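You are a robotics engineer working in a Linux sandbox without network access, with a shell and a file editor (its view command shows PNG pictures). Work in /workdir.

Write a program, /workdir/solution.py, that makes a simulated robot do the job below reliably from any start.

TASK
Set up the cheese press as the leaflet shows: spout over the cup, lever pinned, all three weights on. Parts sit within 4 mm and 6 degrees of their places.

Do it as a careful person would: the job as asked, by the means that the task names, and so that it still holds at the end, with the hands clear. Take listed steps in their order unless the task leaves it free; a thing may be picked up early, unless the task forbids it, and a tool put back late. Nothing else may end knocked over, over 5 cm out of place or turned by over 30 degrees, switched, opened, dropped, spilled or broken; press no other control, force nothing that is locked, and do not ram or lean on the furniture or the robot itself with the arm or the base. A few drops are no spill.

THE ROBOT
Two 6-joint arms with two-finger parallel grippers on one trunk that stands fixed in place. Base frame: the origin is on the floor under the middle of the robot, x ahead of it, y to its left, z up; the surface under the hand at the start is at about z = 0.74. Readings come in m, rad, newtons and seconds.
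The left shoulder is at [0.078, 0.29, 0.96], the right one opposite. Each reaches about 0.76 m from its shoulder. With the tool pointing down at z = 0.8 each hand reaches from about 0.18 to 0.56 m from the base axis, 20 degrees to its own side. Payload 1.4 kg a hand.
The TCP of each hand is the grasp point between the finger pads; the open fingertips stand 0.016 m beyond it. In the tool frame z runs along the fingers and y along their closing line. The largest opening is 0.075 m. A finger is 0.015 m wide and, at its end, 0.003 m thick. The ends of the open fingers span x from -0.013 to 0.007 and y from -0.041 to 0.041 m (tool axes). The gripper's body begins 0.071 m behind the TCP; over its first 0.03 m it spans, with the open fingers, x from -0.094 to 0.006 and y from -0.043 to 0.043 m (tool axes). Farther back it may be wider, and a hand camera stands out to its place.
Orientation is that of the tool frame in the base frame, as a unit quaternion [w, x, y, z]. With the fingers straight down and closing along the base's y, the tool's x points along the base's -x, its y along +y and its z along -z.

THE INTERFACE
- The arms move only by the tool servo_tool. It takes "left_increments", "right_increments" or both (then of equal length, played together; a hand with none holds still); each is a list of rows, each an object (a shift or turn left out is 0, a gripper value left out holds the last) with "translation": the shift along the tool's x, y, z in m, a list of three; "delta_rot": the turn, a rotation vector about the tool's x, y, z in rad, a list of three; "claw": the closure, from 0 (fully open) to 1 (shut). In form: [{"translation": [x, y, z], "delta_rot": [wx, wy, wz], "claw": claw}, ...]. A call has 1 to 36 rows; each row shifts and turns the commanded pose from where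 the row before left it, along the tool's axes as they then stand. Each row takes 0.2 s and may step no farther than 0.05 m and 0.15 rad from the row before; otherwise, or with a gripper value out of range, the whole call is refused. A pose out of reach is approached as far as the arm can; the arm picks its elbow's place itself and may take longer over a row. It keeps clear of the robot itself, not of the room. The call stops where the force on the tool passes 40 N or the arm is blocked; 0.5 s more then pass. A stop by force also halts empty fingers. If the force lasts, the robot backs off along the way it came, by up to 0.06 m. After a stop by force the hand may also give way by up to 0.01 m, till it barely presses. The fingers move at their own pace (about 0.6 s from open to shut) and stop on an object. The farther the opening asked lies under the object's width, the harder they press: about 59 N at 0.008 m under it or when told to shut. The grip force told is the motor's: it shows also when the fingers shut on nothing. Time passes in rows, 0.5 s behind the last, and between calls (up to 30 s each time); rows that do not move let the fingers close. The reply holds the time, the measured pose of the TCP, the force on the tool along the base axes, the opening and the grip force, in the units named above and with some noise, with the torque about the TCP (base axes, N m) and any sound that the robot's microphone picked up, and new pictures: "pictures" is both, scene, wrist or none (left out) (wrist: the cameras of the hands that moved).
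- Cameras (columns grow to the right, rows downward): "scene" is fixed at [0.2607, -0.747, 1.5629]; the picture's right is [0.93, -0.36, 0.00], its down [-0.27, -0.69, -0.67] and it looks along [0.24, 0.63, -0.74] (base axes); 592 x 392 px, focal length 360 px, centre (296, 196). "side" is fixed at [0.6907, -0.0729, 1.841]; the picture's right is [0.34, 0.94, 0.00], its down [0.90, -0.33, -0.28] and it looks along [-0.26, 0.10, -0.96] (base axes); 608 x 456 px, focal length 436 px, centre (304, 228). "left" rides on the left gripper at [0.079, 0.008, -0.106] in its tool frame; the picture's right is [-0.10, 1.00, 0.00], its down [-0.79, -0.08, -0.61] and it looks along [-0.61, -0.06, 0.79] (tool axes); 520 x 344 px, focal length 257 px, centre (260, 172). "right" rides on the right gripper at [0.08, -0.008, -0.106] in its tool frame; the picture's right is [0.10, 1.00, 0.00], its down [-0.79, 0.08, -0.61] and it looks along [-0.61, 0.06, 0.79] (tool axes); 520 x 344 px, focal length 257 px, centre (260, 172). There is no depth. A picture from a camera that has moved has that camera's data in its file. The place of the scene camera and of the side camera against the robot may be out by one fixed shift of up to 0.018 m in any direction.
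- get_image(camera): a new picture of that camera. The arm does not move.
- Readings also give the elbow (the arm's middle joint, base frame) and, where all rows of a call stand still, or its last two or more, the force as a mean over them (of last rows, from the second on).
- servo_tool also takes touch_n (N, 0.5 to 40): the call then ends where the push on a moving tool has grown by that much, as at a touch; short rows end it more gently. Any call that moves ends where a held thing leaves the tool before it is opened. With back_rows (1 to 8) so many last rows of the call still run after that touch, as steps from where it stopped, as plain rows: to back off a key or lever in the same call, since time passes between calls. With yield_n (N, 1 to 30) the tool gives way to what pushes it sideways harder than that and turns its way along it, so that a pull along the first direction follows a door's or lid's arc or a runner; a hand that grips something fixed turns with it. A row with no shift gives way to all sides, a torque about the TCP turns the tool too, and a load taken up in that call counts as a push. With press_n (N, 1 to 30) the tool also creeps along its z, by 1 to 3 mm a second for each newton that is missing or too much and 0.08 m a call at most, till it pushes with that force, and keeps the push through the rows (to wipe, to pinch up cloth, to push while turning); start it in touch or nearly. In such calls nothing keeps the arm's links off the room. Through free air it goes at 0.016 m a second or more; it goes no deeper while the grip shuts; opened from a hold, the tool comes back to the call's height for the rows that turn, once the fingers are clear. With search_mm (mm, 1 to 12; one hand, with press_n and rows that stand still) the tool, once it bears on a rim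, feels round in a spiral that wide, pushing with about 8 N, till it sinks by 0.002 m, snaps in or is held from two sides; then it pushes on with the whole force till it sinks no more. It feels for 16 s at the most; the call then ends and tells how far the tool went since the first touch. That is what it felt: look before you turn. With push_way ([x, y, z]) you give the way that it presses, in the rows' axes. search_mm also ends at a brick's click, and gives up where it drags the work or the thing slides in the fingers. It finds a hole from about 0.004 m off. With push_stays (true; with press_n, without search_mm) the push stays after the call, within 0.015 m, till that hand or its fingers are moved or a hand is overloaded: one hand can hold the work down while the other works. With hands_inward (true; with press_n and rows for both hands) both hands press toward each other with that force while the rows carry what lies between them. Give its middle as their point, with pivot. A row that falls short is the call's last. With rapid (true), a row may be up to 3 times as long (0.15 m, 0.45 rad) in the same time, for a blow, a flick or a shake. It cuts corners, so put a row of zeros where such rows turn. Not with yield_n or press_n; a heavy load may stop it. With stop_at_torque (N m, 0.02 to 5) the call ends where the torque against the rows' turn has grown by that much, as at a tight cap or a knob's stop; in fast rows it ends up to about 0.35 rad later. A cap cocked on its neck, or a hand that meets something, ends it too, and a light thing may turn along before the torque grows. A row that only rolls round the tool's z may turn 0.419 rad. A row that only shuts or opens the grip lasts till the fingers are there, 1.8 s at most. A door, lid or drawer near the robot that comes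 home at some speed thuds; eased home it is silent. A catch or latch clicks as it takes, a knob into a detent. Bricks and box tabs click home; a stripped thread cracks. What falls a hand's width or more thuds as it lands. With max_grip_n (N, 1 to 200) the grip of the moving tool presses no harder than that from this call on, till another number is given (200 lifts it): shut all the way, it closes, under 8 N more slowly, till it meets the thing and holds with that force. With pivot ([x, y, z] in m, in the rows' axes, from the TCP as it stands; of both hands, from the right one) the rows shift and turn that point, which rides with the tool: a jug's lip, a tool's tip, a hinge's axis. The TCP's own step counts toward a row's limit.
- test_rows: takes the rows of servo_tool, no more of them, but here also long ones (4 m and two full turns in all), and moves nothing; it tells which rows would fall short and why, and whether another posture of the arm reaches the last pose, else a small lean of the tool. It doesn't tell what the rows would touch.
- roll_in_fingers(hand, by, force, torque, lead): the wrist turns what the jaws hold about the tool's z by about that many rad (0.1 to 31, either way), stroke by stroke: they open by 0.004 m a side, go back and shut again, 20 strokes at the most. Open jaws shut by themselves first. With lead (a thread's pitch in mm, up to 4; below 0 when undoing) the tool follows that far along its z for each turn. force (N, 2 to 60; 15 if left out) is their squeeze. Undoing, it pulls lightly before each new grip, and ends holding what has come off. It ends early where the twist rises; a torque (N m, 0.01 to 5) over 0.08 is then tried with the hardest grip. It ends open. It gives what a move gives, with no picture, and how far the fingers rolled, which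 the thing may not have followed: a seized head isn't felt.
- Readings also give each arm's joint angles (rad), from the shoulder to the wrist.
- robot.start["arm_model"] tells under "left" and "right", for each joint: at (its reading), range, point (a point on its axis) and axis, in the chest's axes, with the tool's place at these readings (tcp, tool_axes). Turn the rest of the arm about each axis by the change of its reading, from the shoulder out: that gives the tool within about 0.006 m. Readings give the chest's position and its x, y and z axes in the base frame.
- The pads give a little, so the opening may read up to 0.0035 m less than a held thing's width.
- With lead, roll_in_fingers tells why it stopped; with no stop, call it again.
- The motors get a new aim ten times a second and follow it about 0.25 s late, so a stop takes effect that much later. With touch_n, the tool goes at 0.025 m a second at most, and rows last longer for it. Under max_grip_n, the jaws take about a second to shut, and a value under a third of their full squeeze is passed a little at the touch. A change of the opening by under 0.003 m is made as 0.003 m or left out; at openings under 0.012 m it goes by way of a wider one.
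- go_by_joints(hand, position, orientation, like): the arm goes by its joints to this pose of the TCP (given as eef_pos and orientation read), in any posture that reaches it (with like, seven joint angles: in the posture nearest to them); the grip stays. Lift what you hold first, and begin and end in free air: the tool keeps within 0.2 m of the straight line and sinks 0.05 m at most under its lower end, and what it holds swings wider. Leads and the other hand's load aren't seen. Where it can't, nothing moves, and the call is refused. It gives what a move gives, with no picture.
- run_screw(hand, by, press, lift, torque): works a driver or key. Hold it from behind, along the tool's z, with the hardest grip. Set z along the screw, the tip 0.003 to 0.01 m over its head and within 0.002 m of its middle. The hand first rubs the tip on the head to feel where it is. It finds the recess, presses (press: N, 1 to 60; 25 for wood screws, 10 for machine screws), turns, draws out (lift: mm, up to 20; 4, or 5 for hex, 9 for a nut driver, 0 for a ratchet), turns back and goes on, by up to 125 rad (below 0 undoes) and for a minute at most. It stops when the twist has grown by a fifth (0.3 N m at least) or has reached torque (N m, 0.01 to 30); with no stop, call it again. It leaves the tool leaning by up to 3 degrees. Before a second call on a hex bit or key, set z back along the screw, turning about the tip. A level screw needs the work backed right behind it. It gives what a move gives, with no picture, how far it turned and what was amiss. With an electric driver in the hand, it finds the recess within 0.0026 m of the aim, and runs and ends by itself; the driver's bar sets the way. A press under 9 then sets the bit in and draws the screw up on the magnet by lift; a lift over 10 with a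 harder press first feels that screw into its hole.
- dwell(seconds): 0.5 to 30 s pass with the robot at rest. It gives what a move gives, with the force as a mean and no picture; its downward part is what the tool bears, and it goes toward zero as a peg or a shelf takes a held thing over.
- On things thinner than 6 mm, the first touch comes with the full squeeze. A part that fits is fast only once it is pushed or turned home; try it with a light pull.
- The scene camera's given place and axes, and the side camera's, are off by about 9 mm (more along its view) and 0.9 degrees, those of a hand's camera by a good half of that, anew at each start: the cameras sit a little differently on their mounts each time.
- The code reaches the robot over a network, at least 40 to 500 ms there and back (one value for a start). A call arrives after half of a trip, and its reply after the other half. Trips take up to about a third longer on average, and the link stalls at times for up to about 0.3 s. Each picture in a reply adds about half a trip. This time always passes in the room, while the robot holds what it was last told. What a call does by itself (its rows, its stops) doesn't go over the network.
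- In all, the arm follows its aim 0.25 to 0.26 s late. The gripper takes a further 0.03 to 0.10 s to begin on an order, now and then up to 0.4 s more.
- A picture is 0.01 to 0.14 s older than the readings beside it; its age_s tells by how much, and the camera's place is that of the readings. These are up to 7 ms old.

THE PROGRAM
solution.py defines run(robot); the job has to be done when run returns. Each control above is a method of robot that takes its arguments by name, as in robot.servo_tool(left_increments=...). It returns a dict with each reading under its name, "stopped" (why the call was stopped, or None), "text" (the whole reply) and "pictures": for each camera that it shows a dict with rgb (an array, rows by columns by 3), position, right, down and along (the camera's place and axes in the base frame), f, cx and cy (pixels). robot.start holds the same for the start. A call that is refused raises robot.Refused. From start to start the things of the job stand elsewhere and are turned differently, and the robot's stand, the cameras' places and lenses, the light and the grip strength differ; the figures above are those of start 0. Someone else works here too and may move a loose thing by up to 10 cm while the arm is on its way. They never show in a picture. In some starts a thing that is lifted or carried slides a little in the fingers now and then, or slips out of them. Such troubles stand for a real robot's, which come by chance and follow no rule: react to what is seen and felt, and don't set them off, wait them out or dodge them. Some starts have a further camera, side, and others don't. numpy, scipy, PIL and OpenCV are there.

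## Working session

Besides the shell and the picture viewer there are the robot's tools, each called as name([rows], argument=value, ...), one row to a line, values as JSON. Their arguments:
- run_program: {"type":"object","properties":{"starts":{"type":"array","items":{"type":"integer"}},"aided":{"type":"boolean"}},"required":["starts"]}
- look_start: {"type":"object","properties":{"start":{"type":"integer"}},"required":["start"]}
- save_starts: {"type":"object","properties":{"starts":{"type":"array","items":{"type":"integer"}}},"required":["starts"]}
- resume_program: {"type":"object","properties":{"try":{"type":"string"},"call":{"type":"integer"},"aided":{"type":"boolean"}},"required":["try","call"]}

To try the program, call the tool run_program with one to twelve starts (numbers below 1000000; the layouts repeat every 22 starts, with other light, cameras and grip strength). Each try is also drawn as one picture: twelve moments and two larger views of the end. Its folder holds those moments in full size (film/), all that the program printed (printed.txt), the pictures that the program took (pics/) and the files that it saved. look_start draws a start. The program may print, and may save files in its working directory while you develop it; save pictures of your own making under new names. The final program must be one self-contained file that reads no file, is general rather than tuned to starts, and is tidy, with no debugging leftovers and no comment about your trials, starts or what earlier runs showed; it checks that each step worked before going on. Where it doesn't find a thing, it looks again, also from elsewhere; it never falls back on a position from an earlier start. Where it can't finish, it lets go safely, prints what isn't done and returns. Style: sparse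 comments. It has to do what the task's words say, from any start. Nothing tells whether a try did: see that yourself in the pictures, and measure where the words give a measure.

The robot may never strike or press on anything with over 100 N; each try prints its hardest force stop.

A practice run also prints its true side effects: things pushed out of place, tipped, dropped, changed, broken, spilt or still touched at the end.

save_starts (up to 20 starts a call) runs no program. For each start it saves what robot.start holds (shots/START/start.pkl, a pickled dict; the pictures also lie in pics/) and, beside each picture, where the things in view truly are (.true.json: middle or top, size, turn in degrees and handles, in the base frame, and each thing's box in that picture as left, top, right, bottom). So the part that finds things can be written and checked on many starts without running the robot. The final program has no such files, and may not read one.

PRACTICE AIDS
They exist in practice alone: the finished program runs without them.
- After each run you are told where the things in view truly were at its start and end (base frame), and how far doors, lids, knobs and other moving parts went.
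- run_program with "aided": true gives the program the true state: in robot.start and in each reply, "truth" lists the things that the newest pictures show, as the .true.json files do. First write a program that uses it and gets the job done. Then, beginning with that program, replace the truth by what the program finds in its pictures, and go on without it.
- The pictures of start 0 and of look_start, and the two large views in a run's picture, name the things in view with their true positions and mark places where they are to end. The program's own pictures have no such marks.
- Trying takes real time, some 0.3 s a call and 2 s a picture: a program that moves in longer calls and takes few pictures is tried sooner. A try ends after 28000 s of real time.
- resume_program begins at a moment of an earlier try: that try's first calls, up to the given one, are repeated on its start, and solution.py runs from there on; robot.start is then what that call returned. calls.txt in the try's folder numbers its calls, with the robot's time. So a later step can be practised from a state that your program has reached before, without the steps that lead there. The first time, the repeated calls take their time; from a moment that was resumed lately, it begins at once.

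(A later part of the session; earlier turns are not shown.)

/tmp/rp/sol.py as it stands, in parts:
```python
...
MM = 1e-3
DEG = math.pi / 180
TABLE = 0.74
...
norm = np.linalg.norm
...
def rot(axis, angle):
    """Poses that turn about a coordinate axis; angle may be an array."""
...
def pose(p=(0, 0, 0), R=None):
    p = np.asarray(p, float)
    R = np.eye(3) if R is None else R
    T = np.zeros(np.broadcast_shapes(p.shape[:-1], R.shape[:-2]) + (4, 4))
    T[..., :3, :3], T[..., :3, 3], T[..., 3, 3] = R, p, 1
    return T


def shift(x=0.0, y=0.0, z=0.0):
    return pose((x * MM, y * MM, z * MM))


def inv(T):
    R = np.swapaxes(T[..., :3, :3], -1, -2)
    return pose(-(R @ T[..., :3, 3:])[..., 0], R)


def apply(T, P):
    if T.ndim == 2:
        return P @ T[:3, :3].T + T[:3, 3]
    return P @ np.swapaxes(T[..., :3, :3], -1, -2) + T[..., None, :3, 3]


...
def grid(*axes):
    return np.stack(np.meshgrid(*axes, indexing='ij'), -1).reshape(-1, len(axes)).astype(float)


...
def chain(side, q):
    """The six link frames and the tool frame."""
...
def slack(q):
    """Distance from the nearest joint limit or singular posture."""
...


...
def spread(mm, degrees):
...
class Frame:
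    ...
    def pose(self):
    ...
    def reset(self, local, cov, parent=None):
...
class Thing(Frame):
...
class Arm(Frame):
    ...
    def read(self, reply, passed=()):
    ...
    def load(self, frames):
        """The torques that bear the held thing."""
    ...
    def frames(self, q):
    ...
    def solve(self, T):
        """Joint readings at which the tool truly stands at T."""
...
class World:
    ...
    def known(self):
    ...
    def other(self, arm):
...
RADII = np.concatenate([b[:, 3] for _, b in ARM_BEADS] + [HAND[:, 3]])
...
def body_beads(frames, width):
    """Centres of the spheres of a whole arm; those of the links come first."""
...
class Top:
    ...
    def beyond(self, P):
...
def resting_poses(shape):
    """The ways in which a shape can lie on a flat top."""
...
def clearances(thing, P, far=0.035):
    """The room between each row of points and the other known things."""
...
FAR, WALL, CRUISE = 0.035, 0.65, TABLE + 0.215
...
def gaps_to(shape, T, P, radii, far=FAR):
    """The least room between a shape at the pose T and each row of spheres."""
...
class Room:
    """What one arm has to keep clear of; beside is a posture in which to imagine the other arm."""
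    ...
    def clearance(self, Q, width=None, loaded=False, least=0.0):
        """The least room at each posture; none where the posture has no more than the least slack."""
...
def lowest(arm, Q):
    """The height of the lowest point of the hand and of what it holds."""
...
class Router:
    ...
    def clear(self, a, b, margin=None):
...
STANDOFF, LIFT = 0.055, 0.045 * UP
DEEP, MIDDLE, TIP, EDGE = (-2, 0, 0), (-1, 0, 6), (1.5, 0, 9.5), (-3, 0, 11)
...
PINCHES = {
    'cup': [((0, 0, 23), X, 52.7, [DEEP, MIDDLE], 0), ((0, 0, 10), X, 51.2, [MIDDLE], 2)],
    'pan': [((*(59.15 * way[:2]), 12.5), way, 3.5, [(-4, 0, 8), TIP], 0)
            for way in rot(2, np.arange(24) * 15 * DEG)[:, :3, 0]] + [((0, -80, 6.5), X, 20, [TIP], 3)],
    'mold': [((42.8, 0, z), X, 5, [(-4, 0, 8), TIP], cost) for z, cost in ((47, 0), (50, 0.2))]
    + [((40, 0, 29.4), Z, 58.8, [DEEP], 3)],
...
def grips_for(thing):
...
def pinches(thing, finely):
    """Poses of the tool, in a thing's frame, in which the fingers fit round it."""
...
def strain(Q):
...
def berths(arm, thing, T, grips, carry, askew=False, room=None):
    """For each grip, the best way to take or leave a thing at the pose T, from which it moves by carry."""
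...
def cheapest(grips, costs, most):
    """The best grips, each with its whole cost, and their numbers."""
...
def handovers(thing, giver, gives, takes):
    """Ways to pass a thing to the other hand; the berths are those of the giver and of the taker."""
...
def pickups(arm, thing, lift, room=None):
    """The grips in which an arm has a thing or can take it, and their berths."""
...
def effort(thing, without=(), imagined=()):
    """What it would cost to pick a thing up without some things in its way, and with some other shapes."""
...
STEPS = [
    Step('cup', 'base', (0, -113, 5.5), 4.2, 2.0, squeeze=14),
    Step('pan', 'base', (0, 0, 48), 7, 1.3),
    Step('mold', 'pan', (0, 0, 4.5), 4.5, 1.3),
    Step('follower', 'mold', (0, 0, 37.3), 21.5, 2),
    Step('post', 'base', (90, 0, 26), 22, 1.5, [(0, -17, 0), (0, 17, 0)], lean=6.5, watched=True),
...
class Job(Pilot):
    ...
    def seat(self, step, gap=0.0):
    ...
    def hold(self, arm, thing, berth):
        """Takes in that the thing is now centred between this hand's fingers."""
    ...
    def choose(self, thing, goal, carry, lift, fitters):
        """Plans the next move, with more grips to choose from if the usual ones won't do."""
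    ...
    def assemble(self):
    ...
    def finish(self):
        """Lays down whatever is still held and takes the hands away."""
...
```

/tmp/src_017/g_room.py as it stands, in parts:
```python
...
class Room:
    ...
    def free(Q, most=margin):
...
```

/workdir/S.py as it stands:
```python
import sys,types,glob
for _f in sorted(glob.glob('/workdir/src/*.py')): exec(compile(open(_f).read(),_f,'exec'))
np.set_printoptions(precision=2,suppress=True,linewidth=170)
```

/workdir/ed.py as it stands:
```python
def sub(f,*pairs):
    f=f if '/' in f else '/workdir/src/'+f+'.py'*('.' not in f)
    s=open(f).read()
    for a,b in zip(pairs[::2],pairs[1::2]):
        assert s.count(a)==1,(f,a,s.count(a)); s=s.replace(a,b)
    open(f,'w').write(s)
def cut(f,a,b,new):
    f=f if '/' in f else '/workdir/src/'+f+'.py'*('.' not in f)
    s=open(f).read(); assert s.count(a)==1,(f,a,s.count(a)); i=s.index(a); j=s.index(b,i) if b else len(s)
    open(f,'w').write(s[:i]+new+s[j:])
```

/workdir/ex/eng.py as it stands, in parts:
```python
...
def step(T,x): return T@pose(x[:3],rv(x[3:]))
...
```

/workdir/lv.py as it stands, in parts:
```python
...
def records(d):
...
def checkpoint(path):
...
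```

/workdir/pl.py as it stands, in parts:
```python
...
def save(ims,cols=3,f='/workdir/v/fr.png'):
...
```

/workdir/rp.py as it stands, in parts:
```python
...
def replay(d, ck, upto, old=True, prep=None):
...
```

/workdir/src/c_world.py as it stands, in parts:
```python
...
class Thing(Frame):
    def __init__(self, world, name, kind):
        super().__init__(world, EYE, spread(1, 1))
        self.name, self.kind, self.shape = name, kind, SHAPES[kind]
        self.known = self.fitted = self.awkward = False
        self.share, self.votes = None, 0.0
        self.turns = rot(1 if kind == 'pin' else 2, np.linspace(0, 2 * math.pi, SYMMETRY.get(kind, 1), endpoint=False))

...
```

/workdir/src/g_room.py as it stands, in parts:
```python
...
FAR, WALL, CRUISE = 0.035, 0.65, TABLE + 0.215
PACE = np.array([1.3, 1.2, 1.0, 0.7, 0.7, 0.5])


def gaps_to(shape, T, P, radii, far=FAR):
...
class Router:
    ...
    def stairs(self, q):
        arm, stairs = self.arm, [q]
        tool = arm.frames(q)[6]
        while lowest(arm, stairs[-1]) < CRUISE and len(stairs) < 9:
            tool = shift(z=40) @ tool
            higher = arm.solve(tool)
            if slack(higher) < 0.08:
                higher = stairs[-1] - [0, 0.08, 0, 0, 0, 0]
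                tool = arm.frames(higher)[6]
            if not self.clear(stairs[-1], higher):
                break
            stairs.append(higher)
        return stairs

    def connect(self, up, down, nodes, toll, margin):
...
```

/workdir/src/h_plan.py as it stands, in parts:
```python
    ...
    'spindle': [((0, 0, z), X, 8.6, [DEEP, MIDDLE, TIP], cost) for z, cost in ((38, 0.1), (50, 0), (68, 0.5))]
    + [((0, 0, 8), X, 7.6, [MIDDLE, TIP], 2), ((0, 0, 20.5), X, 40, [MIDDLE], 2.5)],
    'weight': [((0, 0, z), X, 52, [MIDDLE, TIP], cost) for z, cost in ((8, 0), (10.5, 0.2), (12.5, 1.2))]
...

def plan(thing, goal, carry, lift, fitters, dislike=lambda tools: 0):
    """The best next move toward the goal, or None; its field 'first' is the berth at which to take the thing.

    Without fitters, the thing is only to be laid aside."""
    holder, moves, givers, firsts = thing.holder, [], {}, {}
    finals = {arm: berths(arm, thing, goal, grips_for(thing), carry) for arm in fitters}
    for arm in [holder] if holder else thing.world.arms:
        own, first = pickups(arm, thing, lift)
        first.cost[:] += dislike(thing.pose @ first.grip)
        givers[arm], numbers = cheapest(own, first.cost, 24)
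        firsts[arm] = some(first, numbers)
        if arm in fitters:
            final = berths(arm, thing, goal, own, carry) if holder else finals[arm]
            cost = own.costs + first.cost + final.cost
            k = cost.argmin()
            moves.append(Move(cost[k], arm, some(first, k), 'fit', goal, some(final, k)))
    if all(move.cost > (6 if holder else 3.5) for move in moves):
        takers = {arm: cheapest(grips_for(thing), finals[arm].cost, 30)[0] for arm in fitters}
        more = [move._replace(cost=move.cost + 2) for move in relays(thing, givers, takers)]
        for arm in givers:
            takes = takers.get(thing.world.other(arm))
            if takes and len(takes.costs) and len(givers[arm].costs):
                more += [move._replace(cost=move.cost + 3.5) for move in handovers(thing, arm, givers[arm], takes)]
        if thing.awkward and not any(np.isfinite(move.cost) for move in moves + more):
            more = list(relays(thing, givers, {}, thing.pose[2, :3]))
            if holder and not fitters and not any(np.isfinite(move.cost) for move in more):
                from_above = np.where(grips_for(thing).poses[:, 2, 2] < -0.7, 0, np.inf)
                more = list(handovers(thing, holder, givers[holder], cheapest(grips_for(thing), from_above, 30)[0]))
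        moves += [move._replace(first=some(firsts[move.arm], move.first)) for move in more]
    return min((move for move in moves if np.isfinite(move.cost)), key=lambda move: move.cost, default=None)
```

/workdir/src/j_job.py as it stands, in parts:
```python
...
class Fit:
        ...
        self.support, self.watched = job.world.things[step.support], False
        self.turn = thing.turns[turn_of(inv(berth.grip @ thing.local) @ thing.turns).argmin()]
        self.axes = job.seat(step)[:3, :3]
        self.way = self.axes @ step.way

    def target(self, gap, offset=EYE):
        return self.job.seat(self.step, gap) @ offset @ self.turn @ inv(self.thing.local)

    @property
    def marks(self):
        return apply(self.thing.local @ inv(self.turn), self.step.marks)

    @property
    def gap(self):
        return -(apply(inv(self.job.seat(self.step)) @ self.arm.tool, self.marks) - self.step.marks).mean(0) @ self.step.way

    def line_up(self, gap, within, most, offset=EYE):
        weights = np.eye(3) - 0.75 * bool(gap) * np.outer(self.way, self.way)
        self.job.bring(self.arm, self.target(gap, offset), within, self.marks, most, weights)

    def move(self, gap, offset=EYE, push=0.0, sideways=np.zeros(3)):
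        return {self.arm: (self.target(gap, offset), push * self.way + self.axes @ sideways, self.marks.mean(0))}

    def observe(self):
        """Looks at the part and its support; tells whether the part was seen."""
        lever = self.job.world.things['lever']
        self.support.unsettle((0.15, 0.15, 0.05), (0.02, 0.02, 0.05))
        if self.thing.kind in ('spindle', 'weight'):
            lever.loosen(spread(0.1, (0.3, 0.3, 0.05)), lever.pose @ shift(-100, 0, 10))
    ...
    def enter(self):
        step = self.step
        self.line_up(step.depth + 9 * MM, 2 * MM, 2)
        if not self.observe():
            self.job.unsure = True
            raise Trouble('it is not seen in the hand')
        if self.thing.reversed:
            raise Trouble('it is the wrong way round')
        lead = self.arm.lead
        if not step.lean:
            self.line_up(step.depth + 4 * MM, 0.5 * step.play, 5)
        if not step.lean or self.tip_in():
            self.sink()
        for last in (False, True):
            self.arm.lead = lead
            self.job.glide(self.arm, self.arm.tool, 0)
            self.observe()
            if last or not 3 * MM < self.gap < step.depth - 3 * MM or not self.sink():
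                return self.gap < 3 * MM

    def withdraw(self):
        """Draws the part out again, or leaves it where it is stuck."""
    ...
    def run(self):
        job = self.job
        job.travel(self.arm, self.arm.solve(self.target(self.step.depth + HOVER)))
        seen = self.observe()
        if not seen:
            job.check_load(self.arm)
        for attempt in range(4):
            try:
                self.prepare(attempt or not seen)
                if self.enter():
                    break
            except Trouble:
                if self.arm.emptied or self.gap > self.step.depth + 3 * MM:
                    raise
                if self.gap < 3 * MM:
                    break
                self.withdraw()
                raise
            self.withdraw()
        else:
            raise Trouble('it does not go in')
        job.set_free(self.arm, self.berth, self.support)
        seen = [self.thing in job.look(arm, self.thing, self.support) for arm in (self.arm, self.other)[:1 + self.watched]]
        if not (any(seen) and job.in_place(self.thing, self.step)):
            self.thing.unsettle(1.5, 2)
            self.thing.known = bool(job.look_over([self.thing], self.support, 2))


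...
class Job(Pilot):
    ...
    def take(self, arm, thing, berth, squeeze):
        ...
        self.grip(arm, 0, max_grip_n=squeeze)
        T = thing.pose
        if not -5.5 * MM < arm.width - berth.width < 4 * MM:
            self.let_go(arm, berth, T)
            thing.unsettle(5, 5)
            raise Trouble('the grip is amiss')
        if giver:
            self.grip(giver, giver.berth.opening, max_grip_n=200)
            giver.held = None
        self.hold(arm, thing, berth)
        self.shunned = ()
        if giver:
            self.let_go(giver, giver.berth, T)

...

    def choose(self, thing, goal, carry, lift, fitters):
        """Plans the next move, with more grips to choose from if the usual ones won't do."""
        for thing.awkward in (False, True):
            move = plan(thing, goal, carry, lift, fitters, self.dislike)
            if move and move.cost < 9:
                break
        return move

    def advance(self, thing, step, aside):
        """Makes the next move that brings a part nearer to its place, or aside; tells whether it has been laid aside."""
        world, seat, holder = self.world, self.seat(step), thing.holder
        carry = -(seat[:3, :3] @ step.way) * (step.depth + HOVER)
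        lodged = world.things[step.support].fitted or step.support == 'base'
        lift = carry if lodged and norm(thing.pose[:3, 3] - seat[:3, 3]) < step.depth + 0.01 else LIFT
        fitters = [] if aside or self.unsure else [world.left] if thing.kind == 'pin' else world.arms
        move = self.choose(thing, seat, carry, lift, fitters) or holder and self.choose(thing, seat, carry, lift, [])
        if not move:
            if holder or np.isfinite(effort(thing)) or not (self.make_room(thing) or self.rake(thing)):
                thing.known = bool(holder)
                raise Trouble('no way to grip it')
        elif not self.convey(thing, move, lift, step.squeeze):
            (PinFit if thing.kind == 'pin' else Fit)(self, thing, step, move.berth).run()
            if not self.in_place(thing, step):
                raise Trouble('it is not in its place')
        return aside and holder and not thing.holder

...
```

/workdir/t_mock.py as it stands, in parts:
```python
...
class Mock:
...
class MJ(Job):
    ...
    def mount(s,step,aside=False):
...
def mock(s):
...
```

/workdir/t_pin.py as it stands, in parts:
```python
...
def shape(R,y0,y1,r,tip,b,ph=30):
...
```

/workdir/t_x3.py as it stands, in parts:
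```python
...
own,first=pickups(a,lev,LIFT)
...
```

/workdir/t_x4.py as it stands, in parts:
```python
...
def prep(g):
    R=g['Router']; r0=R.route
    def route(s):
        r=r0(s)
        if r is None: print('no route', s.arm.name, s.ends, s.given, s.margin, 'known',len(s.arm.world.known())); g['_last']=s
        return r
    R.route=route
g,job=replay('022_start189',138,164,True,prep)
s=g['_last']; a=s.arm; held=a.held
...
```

```bash
cd /workdir && export OMP_NUM_THREADS=1 OPENBLAS_NUM_THREADS=1 && cat >> t_x3.py <<'E'
thing=lev; world=w
rest=resting_poses(lev.shape)[5]
x, y, yaw = grid(np.arange(0.26, 0.66, 0.02), np.arange(-0.52, 0.53, 0.04), np.arange(0, 360, 10) * DEG).T
spots = pose(np.c_[x, y, 0 * x + TABLE]) @ rot(2, yaw) @ rest
P = apply(spots, thing.shape.skin[:40]); gaps = clearances(thing, P)
across, behind = apply(inv(world.base.pose), spots[:, :3, 3]).T[:2]
ok1=gaps>.02; ok2=world.top.beyond(P).max(1) < -0.02; ok3=(behind < -0.1) | (np.abs(across - 0.05) > 0.26)
print(ok1.sum(),(ok1&ok2).sum(),(ok1&ok2&ok3).sum())
c=strain(a.solve(spots@own.poses[0]))
print(np.c_[x,y,yaw/DEG,gaps,c,ok3][ok1&ok2&np.isfinite(c)])
print(world.top.corners)
for t in w.known(): print(t.name,t.middle)
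E
python t_x3.py | tail -90; sed -i "s/    R.route=route/    R.route=route; g['Job'].clear_the_way=lambda j: None/" t_x4.py;  python t_x4.py 2>&1 | tail -12
```

```text
right grip in lever frame
 [[-0.982 -0.002 -0.188  0.087]
 [ 0.006  0.999 -0.043  0.   ]
 [ 0.188 -0.043 -0.981  0.026]
 [ 0.     0.     0.     1.   ]] 
lever pose
 [[-0.072  0.093 -0.993  0.775]
 [-0.665  0.738  0.117 -0.002]
 [ 0.744  0.669  0.009  0.882]
 [ 0.     0.     0.     1.   ]]
plunger [0.78  0.137 0.78 ] 2.200849064351779 2.200849064351779
[1. 0. 0.] 0.17408799278425607
[0. 1. 0.] -0.03539955899575029
[-0. -1.  0.] -0.04295677903319767
[-0.  0. -1.] -0.19925136227826265
[-1.  0.  0.] -0.037560155359264234
[0. 0. 1.] 0.010745555391798738
[]
[-0.     0.     0.001  0.002  0.002  0.003  0.003 -0.002 -0.003  0.003  0.003 -0.003 -0.001 -0.001 -0.002  0.004 -0.    -0.002 -0.002 -0.001  0.001  0.
  0.001  0.004 -0.004 -0.003 -0.004 -0.003  0.005 -0.005] [-0.985 -0.996 -1.    -0.996 -0.985 -0.966 -0.94  -0.866 -0.966 -0.819 -0.906 -0.819 -0.966 -0.94  -0.906 -0.866 -0.996 -0.985 -0.996 -1.    -0.966 -0.985
 -0.94  -0.819 -0.819 -0.94  -0.866 -0.906 -0.766 -0.766]
[]
4108 223 223
[[  0.52   -0.52  230.      0.027   0.076   1.   ]
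 [  0.62   -0.48  100.      0.028   0.859   1.   ]
 [  0.62   -0.44  100.      0.027   0.943   1.   ]
 [  0.64   -0.48  110.      0.02    1.169   1.   ]]
[[ 0.363  0.582]
 [ 0.35   0.05 ]
 [ 0.361 -0.659]
 [ 0.392 -0.69 ]
 [ 0.854 -0.691]
 [ 1.041 -0.657]
 [ 1.052 -0.503]
 [ 1.049  0.325]
 [ 1.01   0.57 ]
 [ 0.968  0.593]
 [ 0.424  0.601]
 [ 0.374  0.589]]
base [ 0.606 -0.005  0.844]
leaflet [0.904 0.041 0.874]
bar [ 0.531 -0.3    0.749]
mold [0.721 0.383 0.769]
pan [0.493 0.372 0.75 ]
follower [ 0.415 -0.173  0.757]
lever [ 0.765 -0.     0.882]
rack [ 0.683 -0.31   0.753]
post [ 0.688 -0.446  0.831]
cup [0.573 0.206 0.757]
weight 1 [ 0.448 -0.496  0.748]
weight 2 [ 0.397 -0.359  0.748]
weight 3 [0.435 0.118 0.747]
plunger [0.78  0.137 0.78 ]
spindle [ 0.757 -0.217  0.78 ]
pin [ 0.423 -0.031  0.749]
no route left [[ 0.2  0.5  2.2 -0.3  1.6 -0. ]
 [ 0.7  0.8  1.6 -0.   1.9  0.3]] [0. 0.] 0.016 known 15
no route left [[ 0.2  0.5  2.2 -0.3  1.6 -0. ]
 [ 0.7  0.8  1.6 -0.   1.9  0.3]] [0. 0.] 0.008 known 15
no route left [[ 0.2  0.5  2.2 -0.3  1.6 -0. ]
 [ 0.7  0.8  1.6 -0.   1.9  0.3]] [0. 0.] 0.016 known 15
no route left [[ 0.2  0.5  2.2 -0.3  1.6 -0. ]
 [ 0.7  0.8  1.6 -0.   1.9  0.3]] [0. 0.] 0.008 known 15
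replay ends before 165 servo_tool
[0.5 0.2 0.8] [] 0.6749094105943088 6
[ 0.5 -0.   0.8] [('base', 13.4, 6.3)] 1.0309013339566828 1
[]
```

```bash
cd /workdir && export OMP_NUM_THREADS=1 OPENBLAS_NUM_THREADS=1 && python - <<'E'
from ed import *
sub('h_plan', """            if holder and not fitters and not any(np.isfinite(move.cost) for move in more):
                from_above = np.where(grips_for(thing).poses[:, 2, 2] < -0.7, 0, np.inf)
                more = list(handovers(thing, holder, givers[holder], cheapest(grips_for(thing), from_above, 30)[0]))
""", "",
"""    + [((0, 0, 8), X, 7.6, [MIDDLE, TIP], 2), ((0, 0, 20.5), X, 40, [MIDDLE], 2.5)],""",
"""    + [((0, 0, 8), X, 7.6, [MIDDLE, TIP], 2), ((0, 0, 20.5), X, 40, [MIDDLE], 2.5), ((15, 0, 20.5), Z, 3, [TIP], 4)],""")
sub('c_world', "        self.share, self.votes = None, 0.0\n", "        self.share, self.votes, self.origin = None, 0.0, None\n")
sub('j_job', """            giver.held = None
        self.hold(arm, thing, berth)""", """            giver.held = None
        else:
            thing.origin = T
        self.hold(arm, thing, berth)""",
"""    def advance(self, thing, step, aside):""",
"""    def way_back(self, thing):
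        \"\"\"The next move that returns a held thing to where it was picked up.\"\"\"
        move = self.choose(thing, shift(z=3) @ thing.origin, LIFT, LIFT, self.world.arms)
        return move._replace(kind='relay', at=thing.origin) if move and move.kind == 'fit' else move

    def advance(self, thing, step, aside):""",
"""        move = self.choose(thing, seat, carry, lift, fitters) or holder and self.choose(thing, seat, carry, lift, [])
""", """        move = self.choose(thing, seat, carry, lift, fitters)
        if holder and not move:
            move = fitters and self.choose(thing, seat, carry, lift, []) or self.way_back(thing)
""",
"""    @property
    def gap(self):
        return -(apply(inv(self.job.seat(self.step)) @ self.arm.tool, self.marks) - self.step.marks).mean(0) @ self.step.way
""", """    @property
    def miss(self):
        return (apply(inv(self.job.seat(self.step)) @ self.arm.tool, self.marks) - self.step.marks).mean(0)

    @property
    def gap(self):
        return -self.miss @ self.step.way

    @property
    def seated(self):
        \"\"\"Whether the part is all the way down, and in its place rather than beside it.\"\"\"
        return self.gap < 3 * MM and norm(np.cross(self.miss, self.step.way)) < 5.5 * MM
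""",
"""                return self.gap < 3 * MM

""", """                return self.seated

""",
"""                if self.gap < 3 * MM:
                    break""", """                if self.seated:
                    break""")
sub('g_room', """        arm, stairs = self.arm, [q]
        tool = arm.frames(q)[6]
        while lowest(arm, stairs[-1]) < CRUISE and len(stairs) < 9:
            tool = shift(z=40) @ tool
            higher = arm.solve(tool)
            if slack(higher) < 0.08:
                higher = stairs[-1] - [0, 0.08, 0, 0, 0, 0]
                tool = arm.frames(higher)[6]
            if not self.clear(stairs[-1], higher):
                break
            stairs.append(higher)
        return stairs
""", """        \"\"\"Postures that lead up from q, straight where that is free.\"\"\"
        arm, stairs = self.arm, [q]
        while q is not None and lowest(arm, q) < CRUISE and len(stairs) < 9:
            steps = arm.solve(RISES @ arm.frames(q)[6] @ arm.local)
            if slack(steps[0]) < 0.08:
                steps[0] = q - [0, 0.08, 0, 0, 0, 0]
            q = next((step for step in steps if self.clear(q, step)), None)
            stairs += [q] * (q is not None)
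        return stairs
""", "PACE = np.array([1.3, 1.2, 1.0, 0.7, 0.7, 0.5])\n", "PACE = np.array([1.3, 1.2, 1.0, 0.7, 0.7, 0.5])\nRISES = pose(np.array([(0, 0, 40), (-20, 0, 30), (0, 20, 30), (0, -20, 30)]) * MM)\n")
E
cat >> dev/hooks.py <<'E'
Thing.origin = None
E
echo "Thing.origin = None" >> lv.py
cat > t_x3.py <<'E'
from lv import *
import S as M
np.set_printoptions(precision=3,suppress=True,linewidth=160)
j0=checkpoint('022_start189/ck_48_*')
j=checkpoint('022_start189/ck_121_*'); w=j.world; lev=w.things['lever']; a=lev.holder
lev.origin=j0.world.things['lever'].pose
m=j.way_back(lev); print(m and (m.kind,m.cost,m.arm.name))
j=checkpoint('022_start191/ck_420_*'); w=j.world; t=w.things['spindle']
last=[r for r in records('022_start191') if r[1]=='look' and 'spindle' in r[3]['things']]
print([r[0] for r in last][-5:])
E
python t_x3.py; sed -i "s/164,True/164,False/" t_x4.py;  python t_x4.py 2>&1 | tail -5; cat t_drop.py; cat t_mock.py
```

```text
None
[448, 451, 454, 457, 460]
Traceback (most recent call last):
  File "/workdir/t_x4.py", line 11, in <module>
    s=g['_last']; a=s.arm; held=a.held
      ~^^^^^^^^^
KeyError: '_last'
"""t_drop.py seed n kinds..: mounts parts from random resting poses in the mock"""
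from t_mock import *
seed,n=int(sys.argv[1]),int(sys.argv[2]); rnd=np.random.default_rng(seed)
for name in sys.argv[3:]:
  for i in range(n):
    L=int(rnd.choice([l for l in range(22) if l not in (13,16,18)])); j=mock(L); w=j.world
    for st in STEPS:
        t=w.things[st.name]
        if st.name==name: break
        t.reset(st.at,spread(.1,.1),w.things[st.support]); t.fitted=True
    rests=resting_poses(t.shape); k=rnd.integers(len(rests))
    if os.environ.get('FALLEN'): k=rnd.choice(np.flatnonzero(rests[:,2,2]<.9))
    while True:
        T=pose((rnd.uniform(.26,.68),rnd.uniform(-.5,.5),TABLE))@rot(2,rnd.uniform(0,7))@rests[k]; P=apply(T,t.shape.probes)
        if clearances(t,P)>.004 and P[:,0].min()>.21 and apply(inv(w.base.pose),T[:3,3])[1]<.06: break
    t.reset(T,spread(.5,.1)); t0=time.process_time(); M_V=True
    import t_mock; t_mock.V=1
    try: ok=j.mount(st)
    except Exception: ok=False; j.out.append(traceback.format_exc()[-600:])
    o=[x for i,x in enumerate(j.out) if x not in j.out[:i]]
    print('ok  ' if ok else 'FAIL',name,'L%d'%L,'at %.2f %.2f up %s'%(*apply(T,t.shape.middle)[:2],T[2,:3].round(1)),'yaw %.0f'%(math.atan2(T[1,2],T[0,2])/DEG),'cpu %.0f'%(time.process_time()-t0),' | '.join(o)[:170],flush=True)
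"""t_mock.py L...: the whole job on a kinematic stand-in, without vision; prints troubles"""
from t_plan import *
import S as M, traceback
V=os.environ.get('V')
class Mock:
    class Refused(Exception): pass
    def __init__(s,job): s.job=job; s.clock=0; s.cmd={a:chain(a.side,a.q)[6] for a in job.world.arms}; s.width={a:.075 for a in job.world.arms}; s.q={a:a.q for a in job.world.arms}
    def servo_tool(s,max_grip_n=None,**k):
        r={'stopped':None}
        assert len({len(v) for v in k.values()})==1
        for a in s.cmd:
            for row in k.get(a.name+'_increments',[]):
                t=np.r_[row.get('translation',[0]*3),row.get('delta_rot',[0]*3)]
                if norm(t[:3])>.05 or norm(t[3:])>.15: raise s.Refused('step %s'%t)
                s.cmd[a]=s.cmd[a]@nudge(t); q=joints_for(a.side,s.cmd[a])
                if not ((q>LOW)&(q<HIGH)).all(): r['reach']=1; break
                q=q-a.load(chain(a.side,q))/STIFFNESS; s.q[a]=q-np.clip(q-s.q[a],-FRICTION,FRICTION)
                f=getattr(s.job,'fit',None)
                if f and f.arm is a:
                    T=a.frames(s.q[a])[6]@a.local; gap=-(apply(inv(s.job.seat(f.step))@T,f.marks)-f.step.marks).mean(0)@f.step.way if a.held else 0
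                    if -.02<gap<0 and norm((T@f.thing.local)[:3,3]-s.job.seat(f.step)[:3,3])<.02: s.q[a]=a.solve(pose(gap*f.way)@T)
                if 'claw' in row: s.width[a]=.075*(1-row['claw']) or s.job.expect
            T=chain(a.side,s.q[a])[6]; x,y,z,w=Rotation.from_matrix(T[:3,:3]).as_quat()
            r.update({a.name+'_joint angles':np.insert(s.q[a],2,0),a.name+'_eef_pos':T[:3,3],a.name+'_orientation':[w,x,y,z],a.name+'_width':s.width[a]})
        s.clock+=.2*len(next(iter(k.values())))+.9
        return r
class MJ(Job):
    def look(s,arm,*wanted):
        for t in wanted: t.share=.9
        s.robot.clock+=.3; return list(wanted)
    def take(s,arm,thing,berth,*a):
        s.expect=berth.width; s.say('take',thing,arm); return super().take(arm,thing,berth,*a)
    def recover(s,thing,e): s.out.append('TROUBLE %s: %s @%s'%(thing.name,e,'<'.join(f.name for f in traceback.extract_tb(e.__traceback__)[:0:-1][:4]))); super().recover(thing,e)
    def put_down(s,arm,thing,*a): s.say('down',thing,arm); return super().put_down(arm,thing,*a)
    def seek(s,thing,*a): s.out.append('SEEK '+thing.name); thing.known=True
    def look_over(s,things,*a): return things
    def set_free(s,arm,berth,parent=None):
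        t=arm.held; f=getattr(s,'fit',None); g=f and f.thing is t and f.gap
        T=t.pose; super().set_free(arm,berth,parent)
        if g and abs(g)<.004: t.local=inv(t.parent.pose)@pose(g*f.way)@T
    def say(s,what,thing,arm):
        if V: s.out.append('%s %s %s %.0f'%(what,thing.name[:3],arm.name[0],s.robot.clock))
    def mount(s,step,aside=False):
        if aside: s.out.append('ASIDE '+step.name)
        return super().mount(step,aside)
_run=Fit.run
def _r(s):
    s.job.fit=s
    try: return _run(s)
    finally: s.job.fit=None
Fit.run=_r
_mv=Fit.move
Fit.move=lambda s,gap,offset=EYE,push=0.,sideways=np.zeros(3): _mv(s,gap,offset,push*1e-3,sideways*1e-3)
def mock(s):
    w=world_of(s); j=MJ.__new__(MJ); j.robot=type('R',(),{'start':tl.start(s)}); MJ.__init__(j,j.robot); j.world=w; j.out=[]
    for a in w.arms: a.command=a.reading=chain(a.side,a.q)[6]; a.width=.075
    j.robot=Mock(j); return j
if __name__=='__main__':
  for s in map(int,sys.argv[1:]):
    t0=time.process_time(); j=mock(s)
    for t in j.world.things.values():
        if not t.known and t.name!='rack': j.out.append('unknown '+t.name)
    try: j.assemble(); j.finish()
    except Trouble as e: j.out.append('STOP %s'%e)
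    except Exception: j.out.append(traceback.format_exc()[-900:])
    o=[x for i,x in enumerate(j.out) if x not in j.out[:i]]
    print('L%d %.0fs cpu %.0f left %s | '%(s,j.robot.clock,time.process_time()-t0,[st.name for st in STEPS if not j.world.things[st.name].fitted][:1])+' | '.join(o),flush=True)
```

```bash
cd /workdir && export OMP_NUM_THREADS=1 OPENBLAS_NUM_THREADS=1 && cat > t_x3.py <<'E'
from lv import *
import S as M
np.set_printoptions(precision=3,suppress=True,linewidth=160)
j=checkpoint('022_start189/ck_121_*'); w=j.world; lev=w.things['lever']; a=lev.holder
rec={r[0]:r[3] for r in records('022_start189') if r[1]=='look'}
print([ (n,(inv(rec[n]['tools'][1])@rec[n]['things']['lever'])[:3,3]) for n in (56,62,64,121)])
print(inv(rec[62]['things']['lever'])@rec[62]['tools'][1], a.berth.grip)
lev.origin=T=rec[56]['things']['lever']
own,first=pickups(a,lev,LIFT)
G=shift(z=3)@T@own.poses[0]
Q=a.solve(pose(np.outer((0,.3,.65,1),LIFT))@G); print(Q, slack(Q), strain(Q))
room=Room(a,[lev],w.other(a).home)
for wd in (0,.012,.015,.032): print(room.clearance(Q,a.width+wd))
P=body_beads(a.frames(Q[0]),a.width+.012)
print([(t.name,round(float(gaps_to(t.shape,t.pose,P,RADII))*1e3,1)) for t in w.known()])
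print(berths(a,lev,shift(z=3)@T,own,LIFT).cost)
E
python t_x3.py
```

```text
[(56, array([ 0.085, -0.001,  0.062])), (62, array([ 0.08 , -0.   ,  0.043])), (64, array([ 0.08 , -0.   ,  0.043])), (121, array([0.081, 0.001, 0.042]))]
[[-0.983  0.002 -0.185  0.087]
 [ 0.002  1.    -0.    -0.   ]
 [ 0.185 -0.001 -0.983  0.028]
 [ 0.     0.     0.     1.   ]] [[-0.985  0.    -0.174  0.089]
 [-0.042  0.97   0.238 -0.004]
 [ 0.168  0.242 -0.956  0.026]
 [ 0.     0.     0.     1.   ]]
[[-0.402  1.428  0.402  1.453  1.427  1.223]
 [-0.402  1.405  0.402  1.477  1.427  1.223]
 [-0.402  1.378  0.402  1.504  1.427  1.223]
 [-0.402  1.35   0.402  1.531  1.427  1.223]] [-0.048 -0.048 -0.048 -0.048] [inf inf inf inf]
[-1. -1. -1. -1.]
[-1. -1. -1. -1.]
[-1. -1. -1. -1.]
[-1. -1. -1. -1.]
[('base', 145.0), ('leaflet', 265.7), ('bar', -0.2), ('mold', 691.8), ('pan', 633.5), ('follower', 186.7), ('lever', 245.9), ('rack', 72.9), ('post', 36.7), ('cup', 528.8), ('weight 1', 35.1), ('weight 2', 94.7), ('weight 3', 457.7), ('plunger', 503.9), ('spindle', 213.6), ('pin', 325.1)]
[inf]
```

```bash
cd /workdir && export OMP_NUM_THREADS=1 OPENBLAS_NUM_THREADS=1 && cat t_plan.py | head -40 && grep -n "def relays" -A48 src/h_plan.py
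```

```text
from dv import *
import tl,sys,os
ALL=os.environ.get('ALL')
def world_of(s):
    w=World(tl.start(s));tp=true_poses(tl.truth(s))
    for k,(T,tilt) in tp.items():
        if tilt and k=='post': c=apply(T,SHAPES[k].middle); T=pose(c)@rot(2,math.pi)@rot(1,92*DEG)@pose(-SHAPES[k].middle)
        elif tilt:
            rests=resting_poses(SHAPES[k]);r=rests[np.argmin(np.abs(rests[:,2,2]))];c=apply(T,SHAPES[k].middle)
            T=pose((c[0],c[1],TABLE))@rot(2,np.arctan2(T[1,2],T[0,2])-np.arctan2(r[1,2],r[0,2]))@r;T[:2,3]-=apply(T,SHAPES[k].middle)[:2]-c[:2]
        if k in w.things: w.things[k].reset(T,spread(.5,.1));w.things[k].known=True
    b=w.base.pose;l=w.things['leaflet'];l.reset(pose((b[0,3]+.245,b[1,3],TABLE))@rot(2,-HALF),spread(1,1));l.known=True
    r=w.things['rack']; r.reset(pose((1.5,0,TABLE)),spread(1,1)); r.known=True
    class Tp:
        def beyond(s,P): return np.maximum(np.abs(P[...,1])-.62,.2-P[...,0])
    w.top=Tp()
    for a in w.arms: a.q=a.home;a.refresh()
    return w
def desc(arm,T):
    q=arm.solve(T);return '%s%.0f'%(arm.name[0].upper(),np.arccos(-T[2,2])/DEG)
if __name__=='__main__':
  for s in map(int,sys.argv[1:]):
    w=world_of(s);j=Job.__new__(Job);j.world=w;out=[f'L{s} base {w.base.pose[:2,3]}']
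    for st in STEPS:
        t=w.things[st.name];t0=time.time();txt='';bad=False
        if not t.known: out.append(st.name+' unknown');t.known=True;t.reset(j.seat(st),spread(.1,.1));continue
        for k in range(6):
            seat=j.seat(st);carry=-(seat[:3,:3]@st.way)*(st.depth+HOVER)
            try: m=plan(t,seat,carry,.045*UP,[w.left] if t.kind=="pin" else w.arms)
            except Trouble as e: txt+=' FAIL';bad=True;break
            a=m.arm
            def put(a,T,wd): a.q=a.solve(T);a.width=wd;a.refresh();a.q=a.solve(T);a.refresh()
            if not t.holder:
                txt+=' %s(%.1f)'%(desc(a,t.pose@m.first.grip),m.cost);put(a,t.pose@m.first.grip,m.first.width);t.reset(inv(m.first.held),spread(.1,.1),a);a.held=t;txt+='~'*int(turn_of(inv(m.first.held)@m.first.grip)/.2)
            elif m.kind=='relay':
                txt+=' RELAY';t.reset(m.at@m.berth.grip@t.local,spread(.1,.1));a.held=None
            elif m.kind=='handover':
                txt+=' HAND';b=w.other(a);put(b,m.at@m.second.grip,m.second.width);t.reset(inv(m.second.grip),spread(.1,.1),b);a.held=None;b.held=t
            else:
                txt+='>%s(%.1f)'%(desc(a,seat@m.berth.grip),m.cost);break
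118:def relays(thing, givers, takers, up=None):
119-    """Ways to put a thing down on the table, so that it can be taken again in a better grip; up is in its own axes."""
120-    rests, world, turns = resting_poses(thing.shape), thing.world, thing.turns
121-    rests = rests[apply(rests, thing.shape.probes)[..., 2].max(1) < 0.2]
122-    rest = rests[np.argmax(rests[:, 2, :3] @ (up if up is not None else X if thing.kind == 'spindle' else Z))]
123-    x, y, yaw = grid(np.arange(0.26, 0.56, 0.04), np.arange(-0.44, 0.45, 0.04),
124-                     np.arange(0, 360, 20 if len(turns) < 24 or abs(rest[2, 2]) < 0.9 else 360) * DEG).T
125-    spots = pose(np.c_[x, y, 0 * x + TABLE]) @ rot(2, yaw) @ rest
126-    spots[:, :2, 3] -= apply(spots, thing.shape.centre[None])[:, 0, :2] - np.c_[x, y]
127-    P = apply(spots, thing.shape.skin[:40])
128-    gaps = clearances(thing, P)
129-    across, behind = apply(inv(world.base.pose), spots[:, :3, 3]).T[:2]
130-    off_the_press = (behind < -0.1) | (np.abs(across - 0.05) > 0.26)
131-    index = np.flatnonzero((gaps > 0.02) & (world.top.beyond(P).max(1) < -0.02) & off_the_press)
132-    index = world.random.permutation(index)[:500]
133-    spots, total, sides = spots[index], 0.5 * np.maximum(1 - gaps[index] / FAR, 0), []
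134-    for ahead in () if takers else (0.05, 0.1, 0.15):
135-        total += 1 - clearances(thing, P[index] + ahead * X) / FAR
136-    parties = [(givers, shift(z=3)), (takers, EYE)][:1 + bool(takers)]
137-    for options, above_rest in parties:
138-        sides.append([])
139-        for arm, grips in options.items():
140-            hand = hand_beads(above_rest @ rest @ turns[:, None] @ grips.poses, grips.widths)
141-            above = (hand[..., 2] - HAND[:, 3]).min(-1) > 0
142-            index = np.flatnonzero(above.any(0))[:10]
143-            if len(index):
144-                turn, k = np.nonzero(above[:, index])
145-                cost = strain(arm.solve(spots[:, None] @ turns[turn] @ grips.poses[index[k]])) + grips.costs[index[k]]
146-                sides[-1].append((arm, index, cost.min(1)))
147-        total = total + np.min([cost for _, _, cost in sides[-1]] + [np.full(len(spots), np.inf)], axis=0)
148-    for _ in range(7):
149-        if not np.isfinite(total).any():
150-            return
151-        i, found = total.argmin(), []
152-        total += 1.0 * (norm(spots[:, :3, 3] - spots[i, :3, 3], axis=1) < 0.07)
153-        for (options, above_rest), side in zip(parties, sides):
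154-            arm, index, _ = min(side, key=lambda option: option[2][i])
155-            grips = some(options[arm], index)
156-            fits = berths(arm, thing, above_rest @ spots[i], grips, 0.04 * UP)
157-            k = np.argmin(grips.costs + fits.cost)
158-            found.append((grips.costs[k] + fits.cost[k], arm, index[k], some(fits, k)))
159-        yield Move(sum(option[0] for option in found), found[0][1], found[0][2], 'relay', spots[i], found[0][3])
160-
161-
162-def handovers(thing, giver, gives, takes):
163-    """Ways to pass a thing to the other hand; the berths are those of the giver and of the taker."""
164-    world, turns = thing.world, thing.turns[::1 + len(thing.turns) // 12]
165-    taker, random, few = world.other(giver), world.random, np.r_[0:2 * len(FINGER_BEADS):2, -len(HAND_BEADS):0]
166-    G = (turns[:, None] @ takes.poses).reshape(-1, 4, 4)
```

```bash
cd /workdir && export OMP_NUM_THREADS=1 OPENBLAS_NUM_THREADS=1 && python - <<'E'
from ed import *
sub('h_plan', """    x, y, yaw = grid(np.arange(0.26, 0.56, 0.04), np.arange(-0.44, 0.45, 0.04),
                     np.arange(0, 360, 20 if len(turns) < 24 or abs(rest[2, 2]) < 0.9 else 360) * DEG).T
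""", """    ahead, wide, pitch, margin = (0.64, 0.52, 10, 0.012) if thing.awkward else (0.56, 0.44, 20, 0.02)
    x, y, yaw = grid(np.arange(0.26, ahead, 0.04), np.arange(-wide, wide + 0.01, 0.04),
                     np.arange(0, 360, pitch if len(turns) < 24 or abs(rest[2, 2]) < 0.9 else 360) * DEG).T
""", "(gaps > 0.02) & (world.top.beyond(P).max(1) < -0.02) & off_the_press", "(gaps > margin) & (world.top.beyond(P).max(1) < -0.02) & off_the_press",
"""    for ahead in () if takers else (0.05, 0.1, 0.15):
        total += 1 - clearances(thing, P[index] + ahead * X) / FAR""", """    for farther in () if takers else (0.05, 0.1, 0.15):
        total += 1 - clearances(thing, P[index] + farther * X) / FAR""",
"def plan(thing, goal, carry, lift, fitters, dislike=lambda tools: 0):", "def plan(thing, goal, carry, lift, fitters, dislike, askew):",
"finals = {arm: berths(arm, thing, goal, grips_for(thing), carry) for arm in fitters}", "finals = {arm: berths(arm, thing, goal, grips_for(thing), carry, askew) for arm in fitters}",
"final = berths(arm, thing, goal, own, carry) if holder else finals[arm]", "final = berths(arm, thing, goal, own, carry, askew) if holder else finals[arm]")
sub('j_job', "def choose(self, thing, goal, carry, lift, fitters):", "def choose(self, thing, goal, carry, lift, fitters, askew=False):",
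"plan(thing, goal, carry, lift, fitters, self.dislike)", "plan(thing, goal, carry, lift, fitters, self.dislike, askew)",
"self.choose(thing, shift(z=3) @ thing.origin, LIFT, LIFT, self.world.arms)", "self.choose(thing, shift(z=3) @ thing.origin, LIFT, LIFT, self.world.arms, True)")
E
python - <<'E'
s=open('/workdir/t_mock.py').read()
s=s.replace("if __name__=='__main__':", '''def mock_from(path,L=0):
    from lv import checkpoint
    j=mock(L); j.world=w=checkpoint(path).world
    for a in w.arms: a.command=a.reading=chain(a.side,a.q)[6]; a.lead=np.zeros(6)
    j.robot=Mock(j)
    for a in w.arms: j.robot.width[a]=a.width
    return j
def finish_mock(j,tag=''):
    t0=time.process_time()
    try: j.assemble(); j.finish()
    except Trouble as e: j.out.append('STOP %s'%e)
    except Exception: j.out.append(traceback.format_exc()[-900:])
    o=[x for i,x in enumerate(j.out) if x not in j.out[:i]]
    print('%s %.0fs cpu %.0f left %s | '%(tag,j.robot.clock,time.process_time()-t0,[st.name for st in STEPS if not j.world.things[st.name].fitted][:1])+' | '.join(o),flush=True)
if __name__=='__main__':''')
open('/workdir/t_mock.py','w').write(s)
E
cat > t_x3.py <<'E'
from t_mock import *
from lv import checkpoint, records
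import t_mock; t_mock.V=1
np.set_printoptions(precision=3,suppress=True,linewidth=160)
rec={r[0]:r[3] for r in records('022_start189') if r[1]=='look'}
j=mock_from('022_start189/ck_121_*'); w=j.world; lev=w.things['lever']; a=lev.holder
lev.origin=rec[56]['things']['lever']
m=j.way_back(lev); print('way back',m and (m.kind,m.cost,m.arm.name))
m=j.choose(lev,j.seat(STEPS[7]),LIFT,LIFT,[]); print('relay',m and (m.kind,m.cost,m.arm.name,m.at[:3,3]))
print(j.mount(STEPS[7],True), lev.middle)
finish_mock(j)
E
python t_x3.py
```

```text
way back ('relay', np.float64(3.3386682474084997), 'right')
relay ('relay', np.float64(3.006154993765377), 'right', array([ 0.46 , -0.401,  0.74 ]))
True [ 0.46  -0.401  0.75 ]
 860s cpu 37 left [] | ASIDE lever | down lev r 6 | ASIDE spindle | take spi r 25 | down spi r 41 | take cup l 68 | take pan l 98 | down pan l 113 | take pan l 128 | take mol l 164 | take fol r 207 | take pos r 243 | take bar r 296 | take bar l 317 | take plu l 382 | down plu l 396 | take plu r 423 | take lev r 466 | take lev l 489 | take pin r 558 | down pin r 572 | take pin l 592 | take lev r 627 | take spi r 672 | take wei r 735 | take wei r 777 | take wei r 818
```

```bash
cd /workdir && export OMP_NUM_THREADS=1 OPENBLAS_NUM_THREADS=1 && cat > t_x2.py <<'E'
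from rp import *
g,job=replay('022_start191',420,474,True)
np.save('/tmp/spi.npy',job.world.things['spindle'].pose); print(job.world.things['spindle'].middle)
E
python t_x2.py | tail -2; cat > t_x3.py <<'E'
from t_mock import *
import t_mock; t_mock.V=1
np.set_printoptions(precision=3,suppress=True,linewidth=160)
j=mock_from('022_start191/ck_420_*'); w=j.world; t=w.things['spindle']
t.reset(np.load('/tmp/spi.npy'),spread(1,1)); print(t.pose, effort(t)); t.awkward=True; print(effort(t))
type(j).clear_the_way=lambda s:None
finish_mock(j)
E
python t_x3.py
```

```text
replay ends before 475 servo_tool
[ 0.7 -0.2  0.8]
[[-0.431 -0.902  0.022  0.683]
 [-0.232  0.134  0.963 -0.19 ]
 [-0.872  0.41  -0.267  0.765]
 [ 0.     0.     0.     1.   ]] inf
inf
 0s cpu 52 left ['spindle'] | TROUBLE spindle: no way to grip it @advance | SEEK spindle | STOP spindle: no way to grip it
```

```bash
cd /workdir && export OMP_NUM_THREADS=1 OPENBLAS_NUM_THREADS=1 && cat > t_x3.py <<'E'
from t_mock import *
import t_mock; t_mock.V=1
np.set_printoptions(precision=3,suppress=True,linewidth=160)
j=mock_from('022_start191/ck_420_*'); w=j.world; t=w.things['spindle']
t.reset(np.load('/tmp/spi.npy'),spread(1,1)); t.awkward=True
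print(w.things['rack'].pose)
for r in (15,17,18.5):
    PINCHES['spindle'][-1]=((r,0,20.5),Z,3,[TIP],4); pinches.cache_clear()
    g=grips_for(t); G=(t.turns[:,None]@g.poses[g.widths<.004]).reshape(-1,4,4); a=w.right
    Q=a.solve(t.pose@G); s=slack(Q); room=Room(a,[t],w.left.home); c=room.clearance(Q,.015)
    k=np.argsort(-np.where(s>.05,c,-1))[:3]
    print(r,effort(t),c[k],s[k],np.degrees(np.arccos(-(t.pose@G[k])[:,2,2])))
E
python t_x3.py
```

```text
[[ 0.006  1.     0.014  0.633]
 [-1.     0.007 -0.001 -0.168]
 [-0.001 -0.014  1.     0.741]
 [ 0.     0.     0.     1.   ]]
15 inf [-0.001 -0.002 -0.002] [0.767 0.792 0.873] [61.004 61.004 61.004]
17 inf [-0.001 -0.002 -0.002] [0.757 0.812 0.579] [61.004 61.004 56.256]
18.5 inf [-0.001 -0.001 -0.001] [0.558 0.725 0.778] [56.256 61.004 61.004]
```

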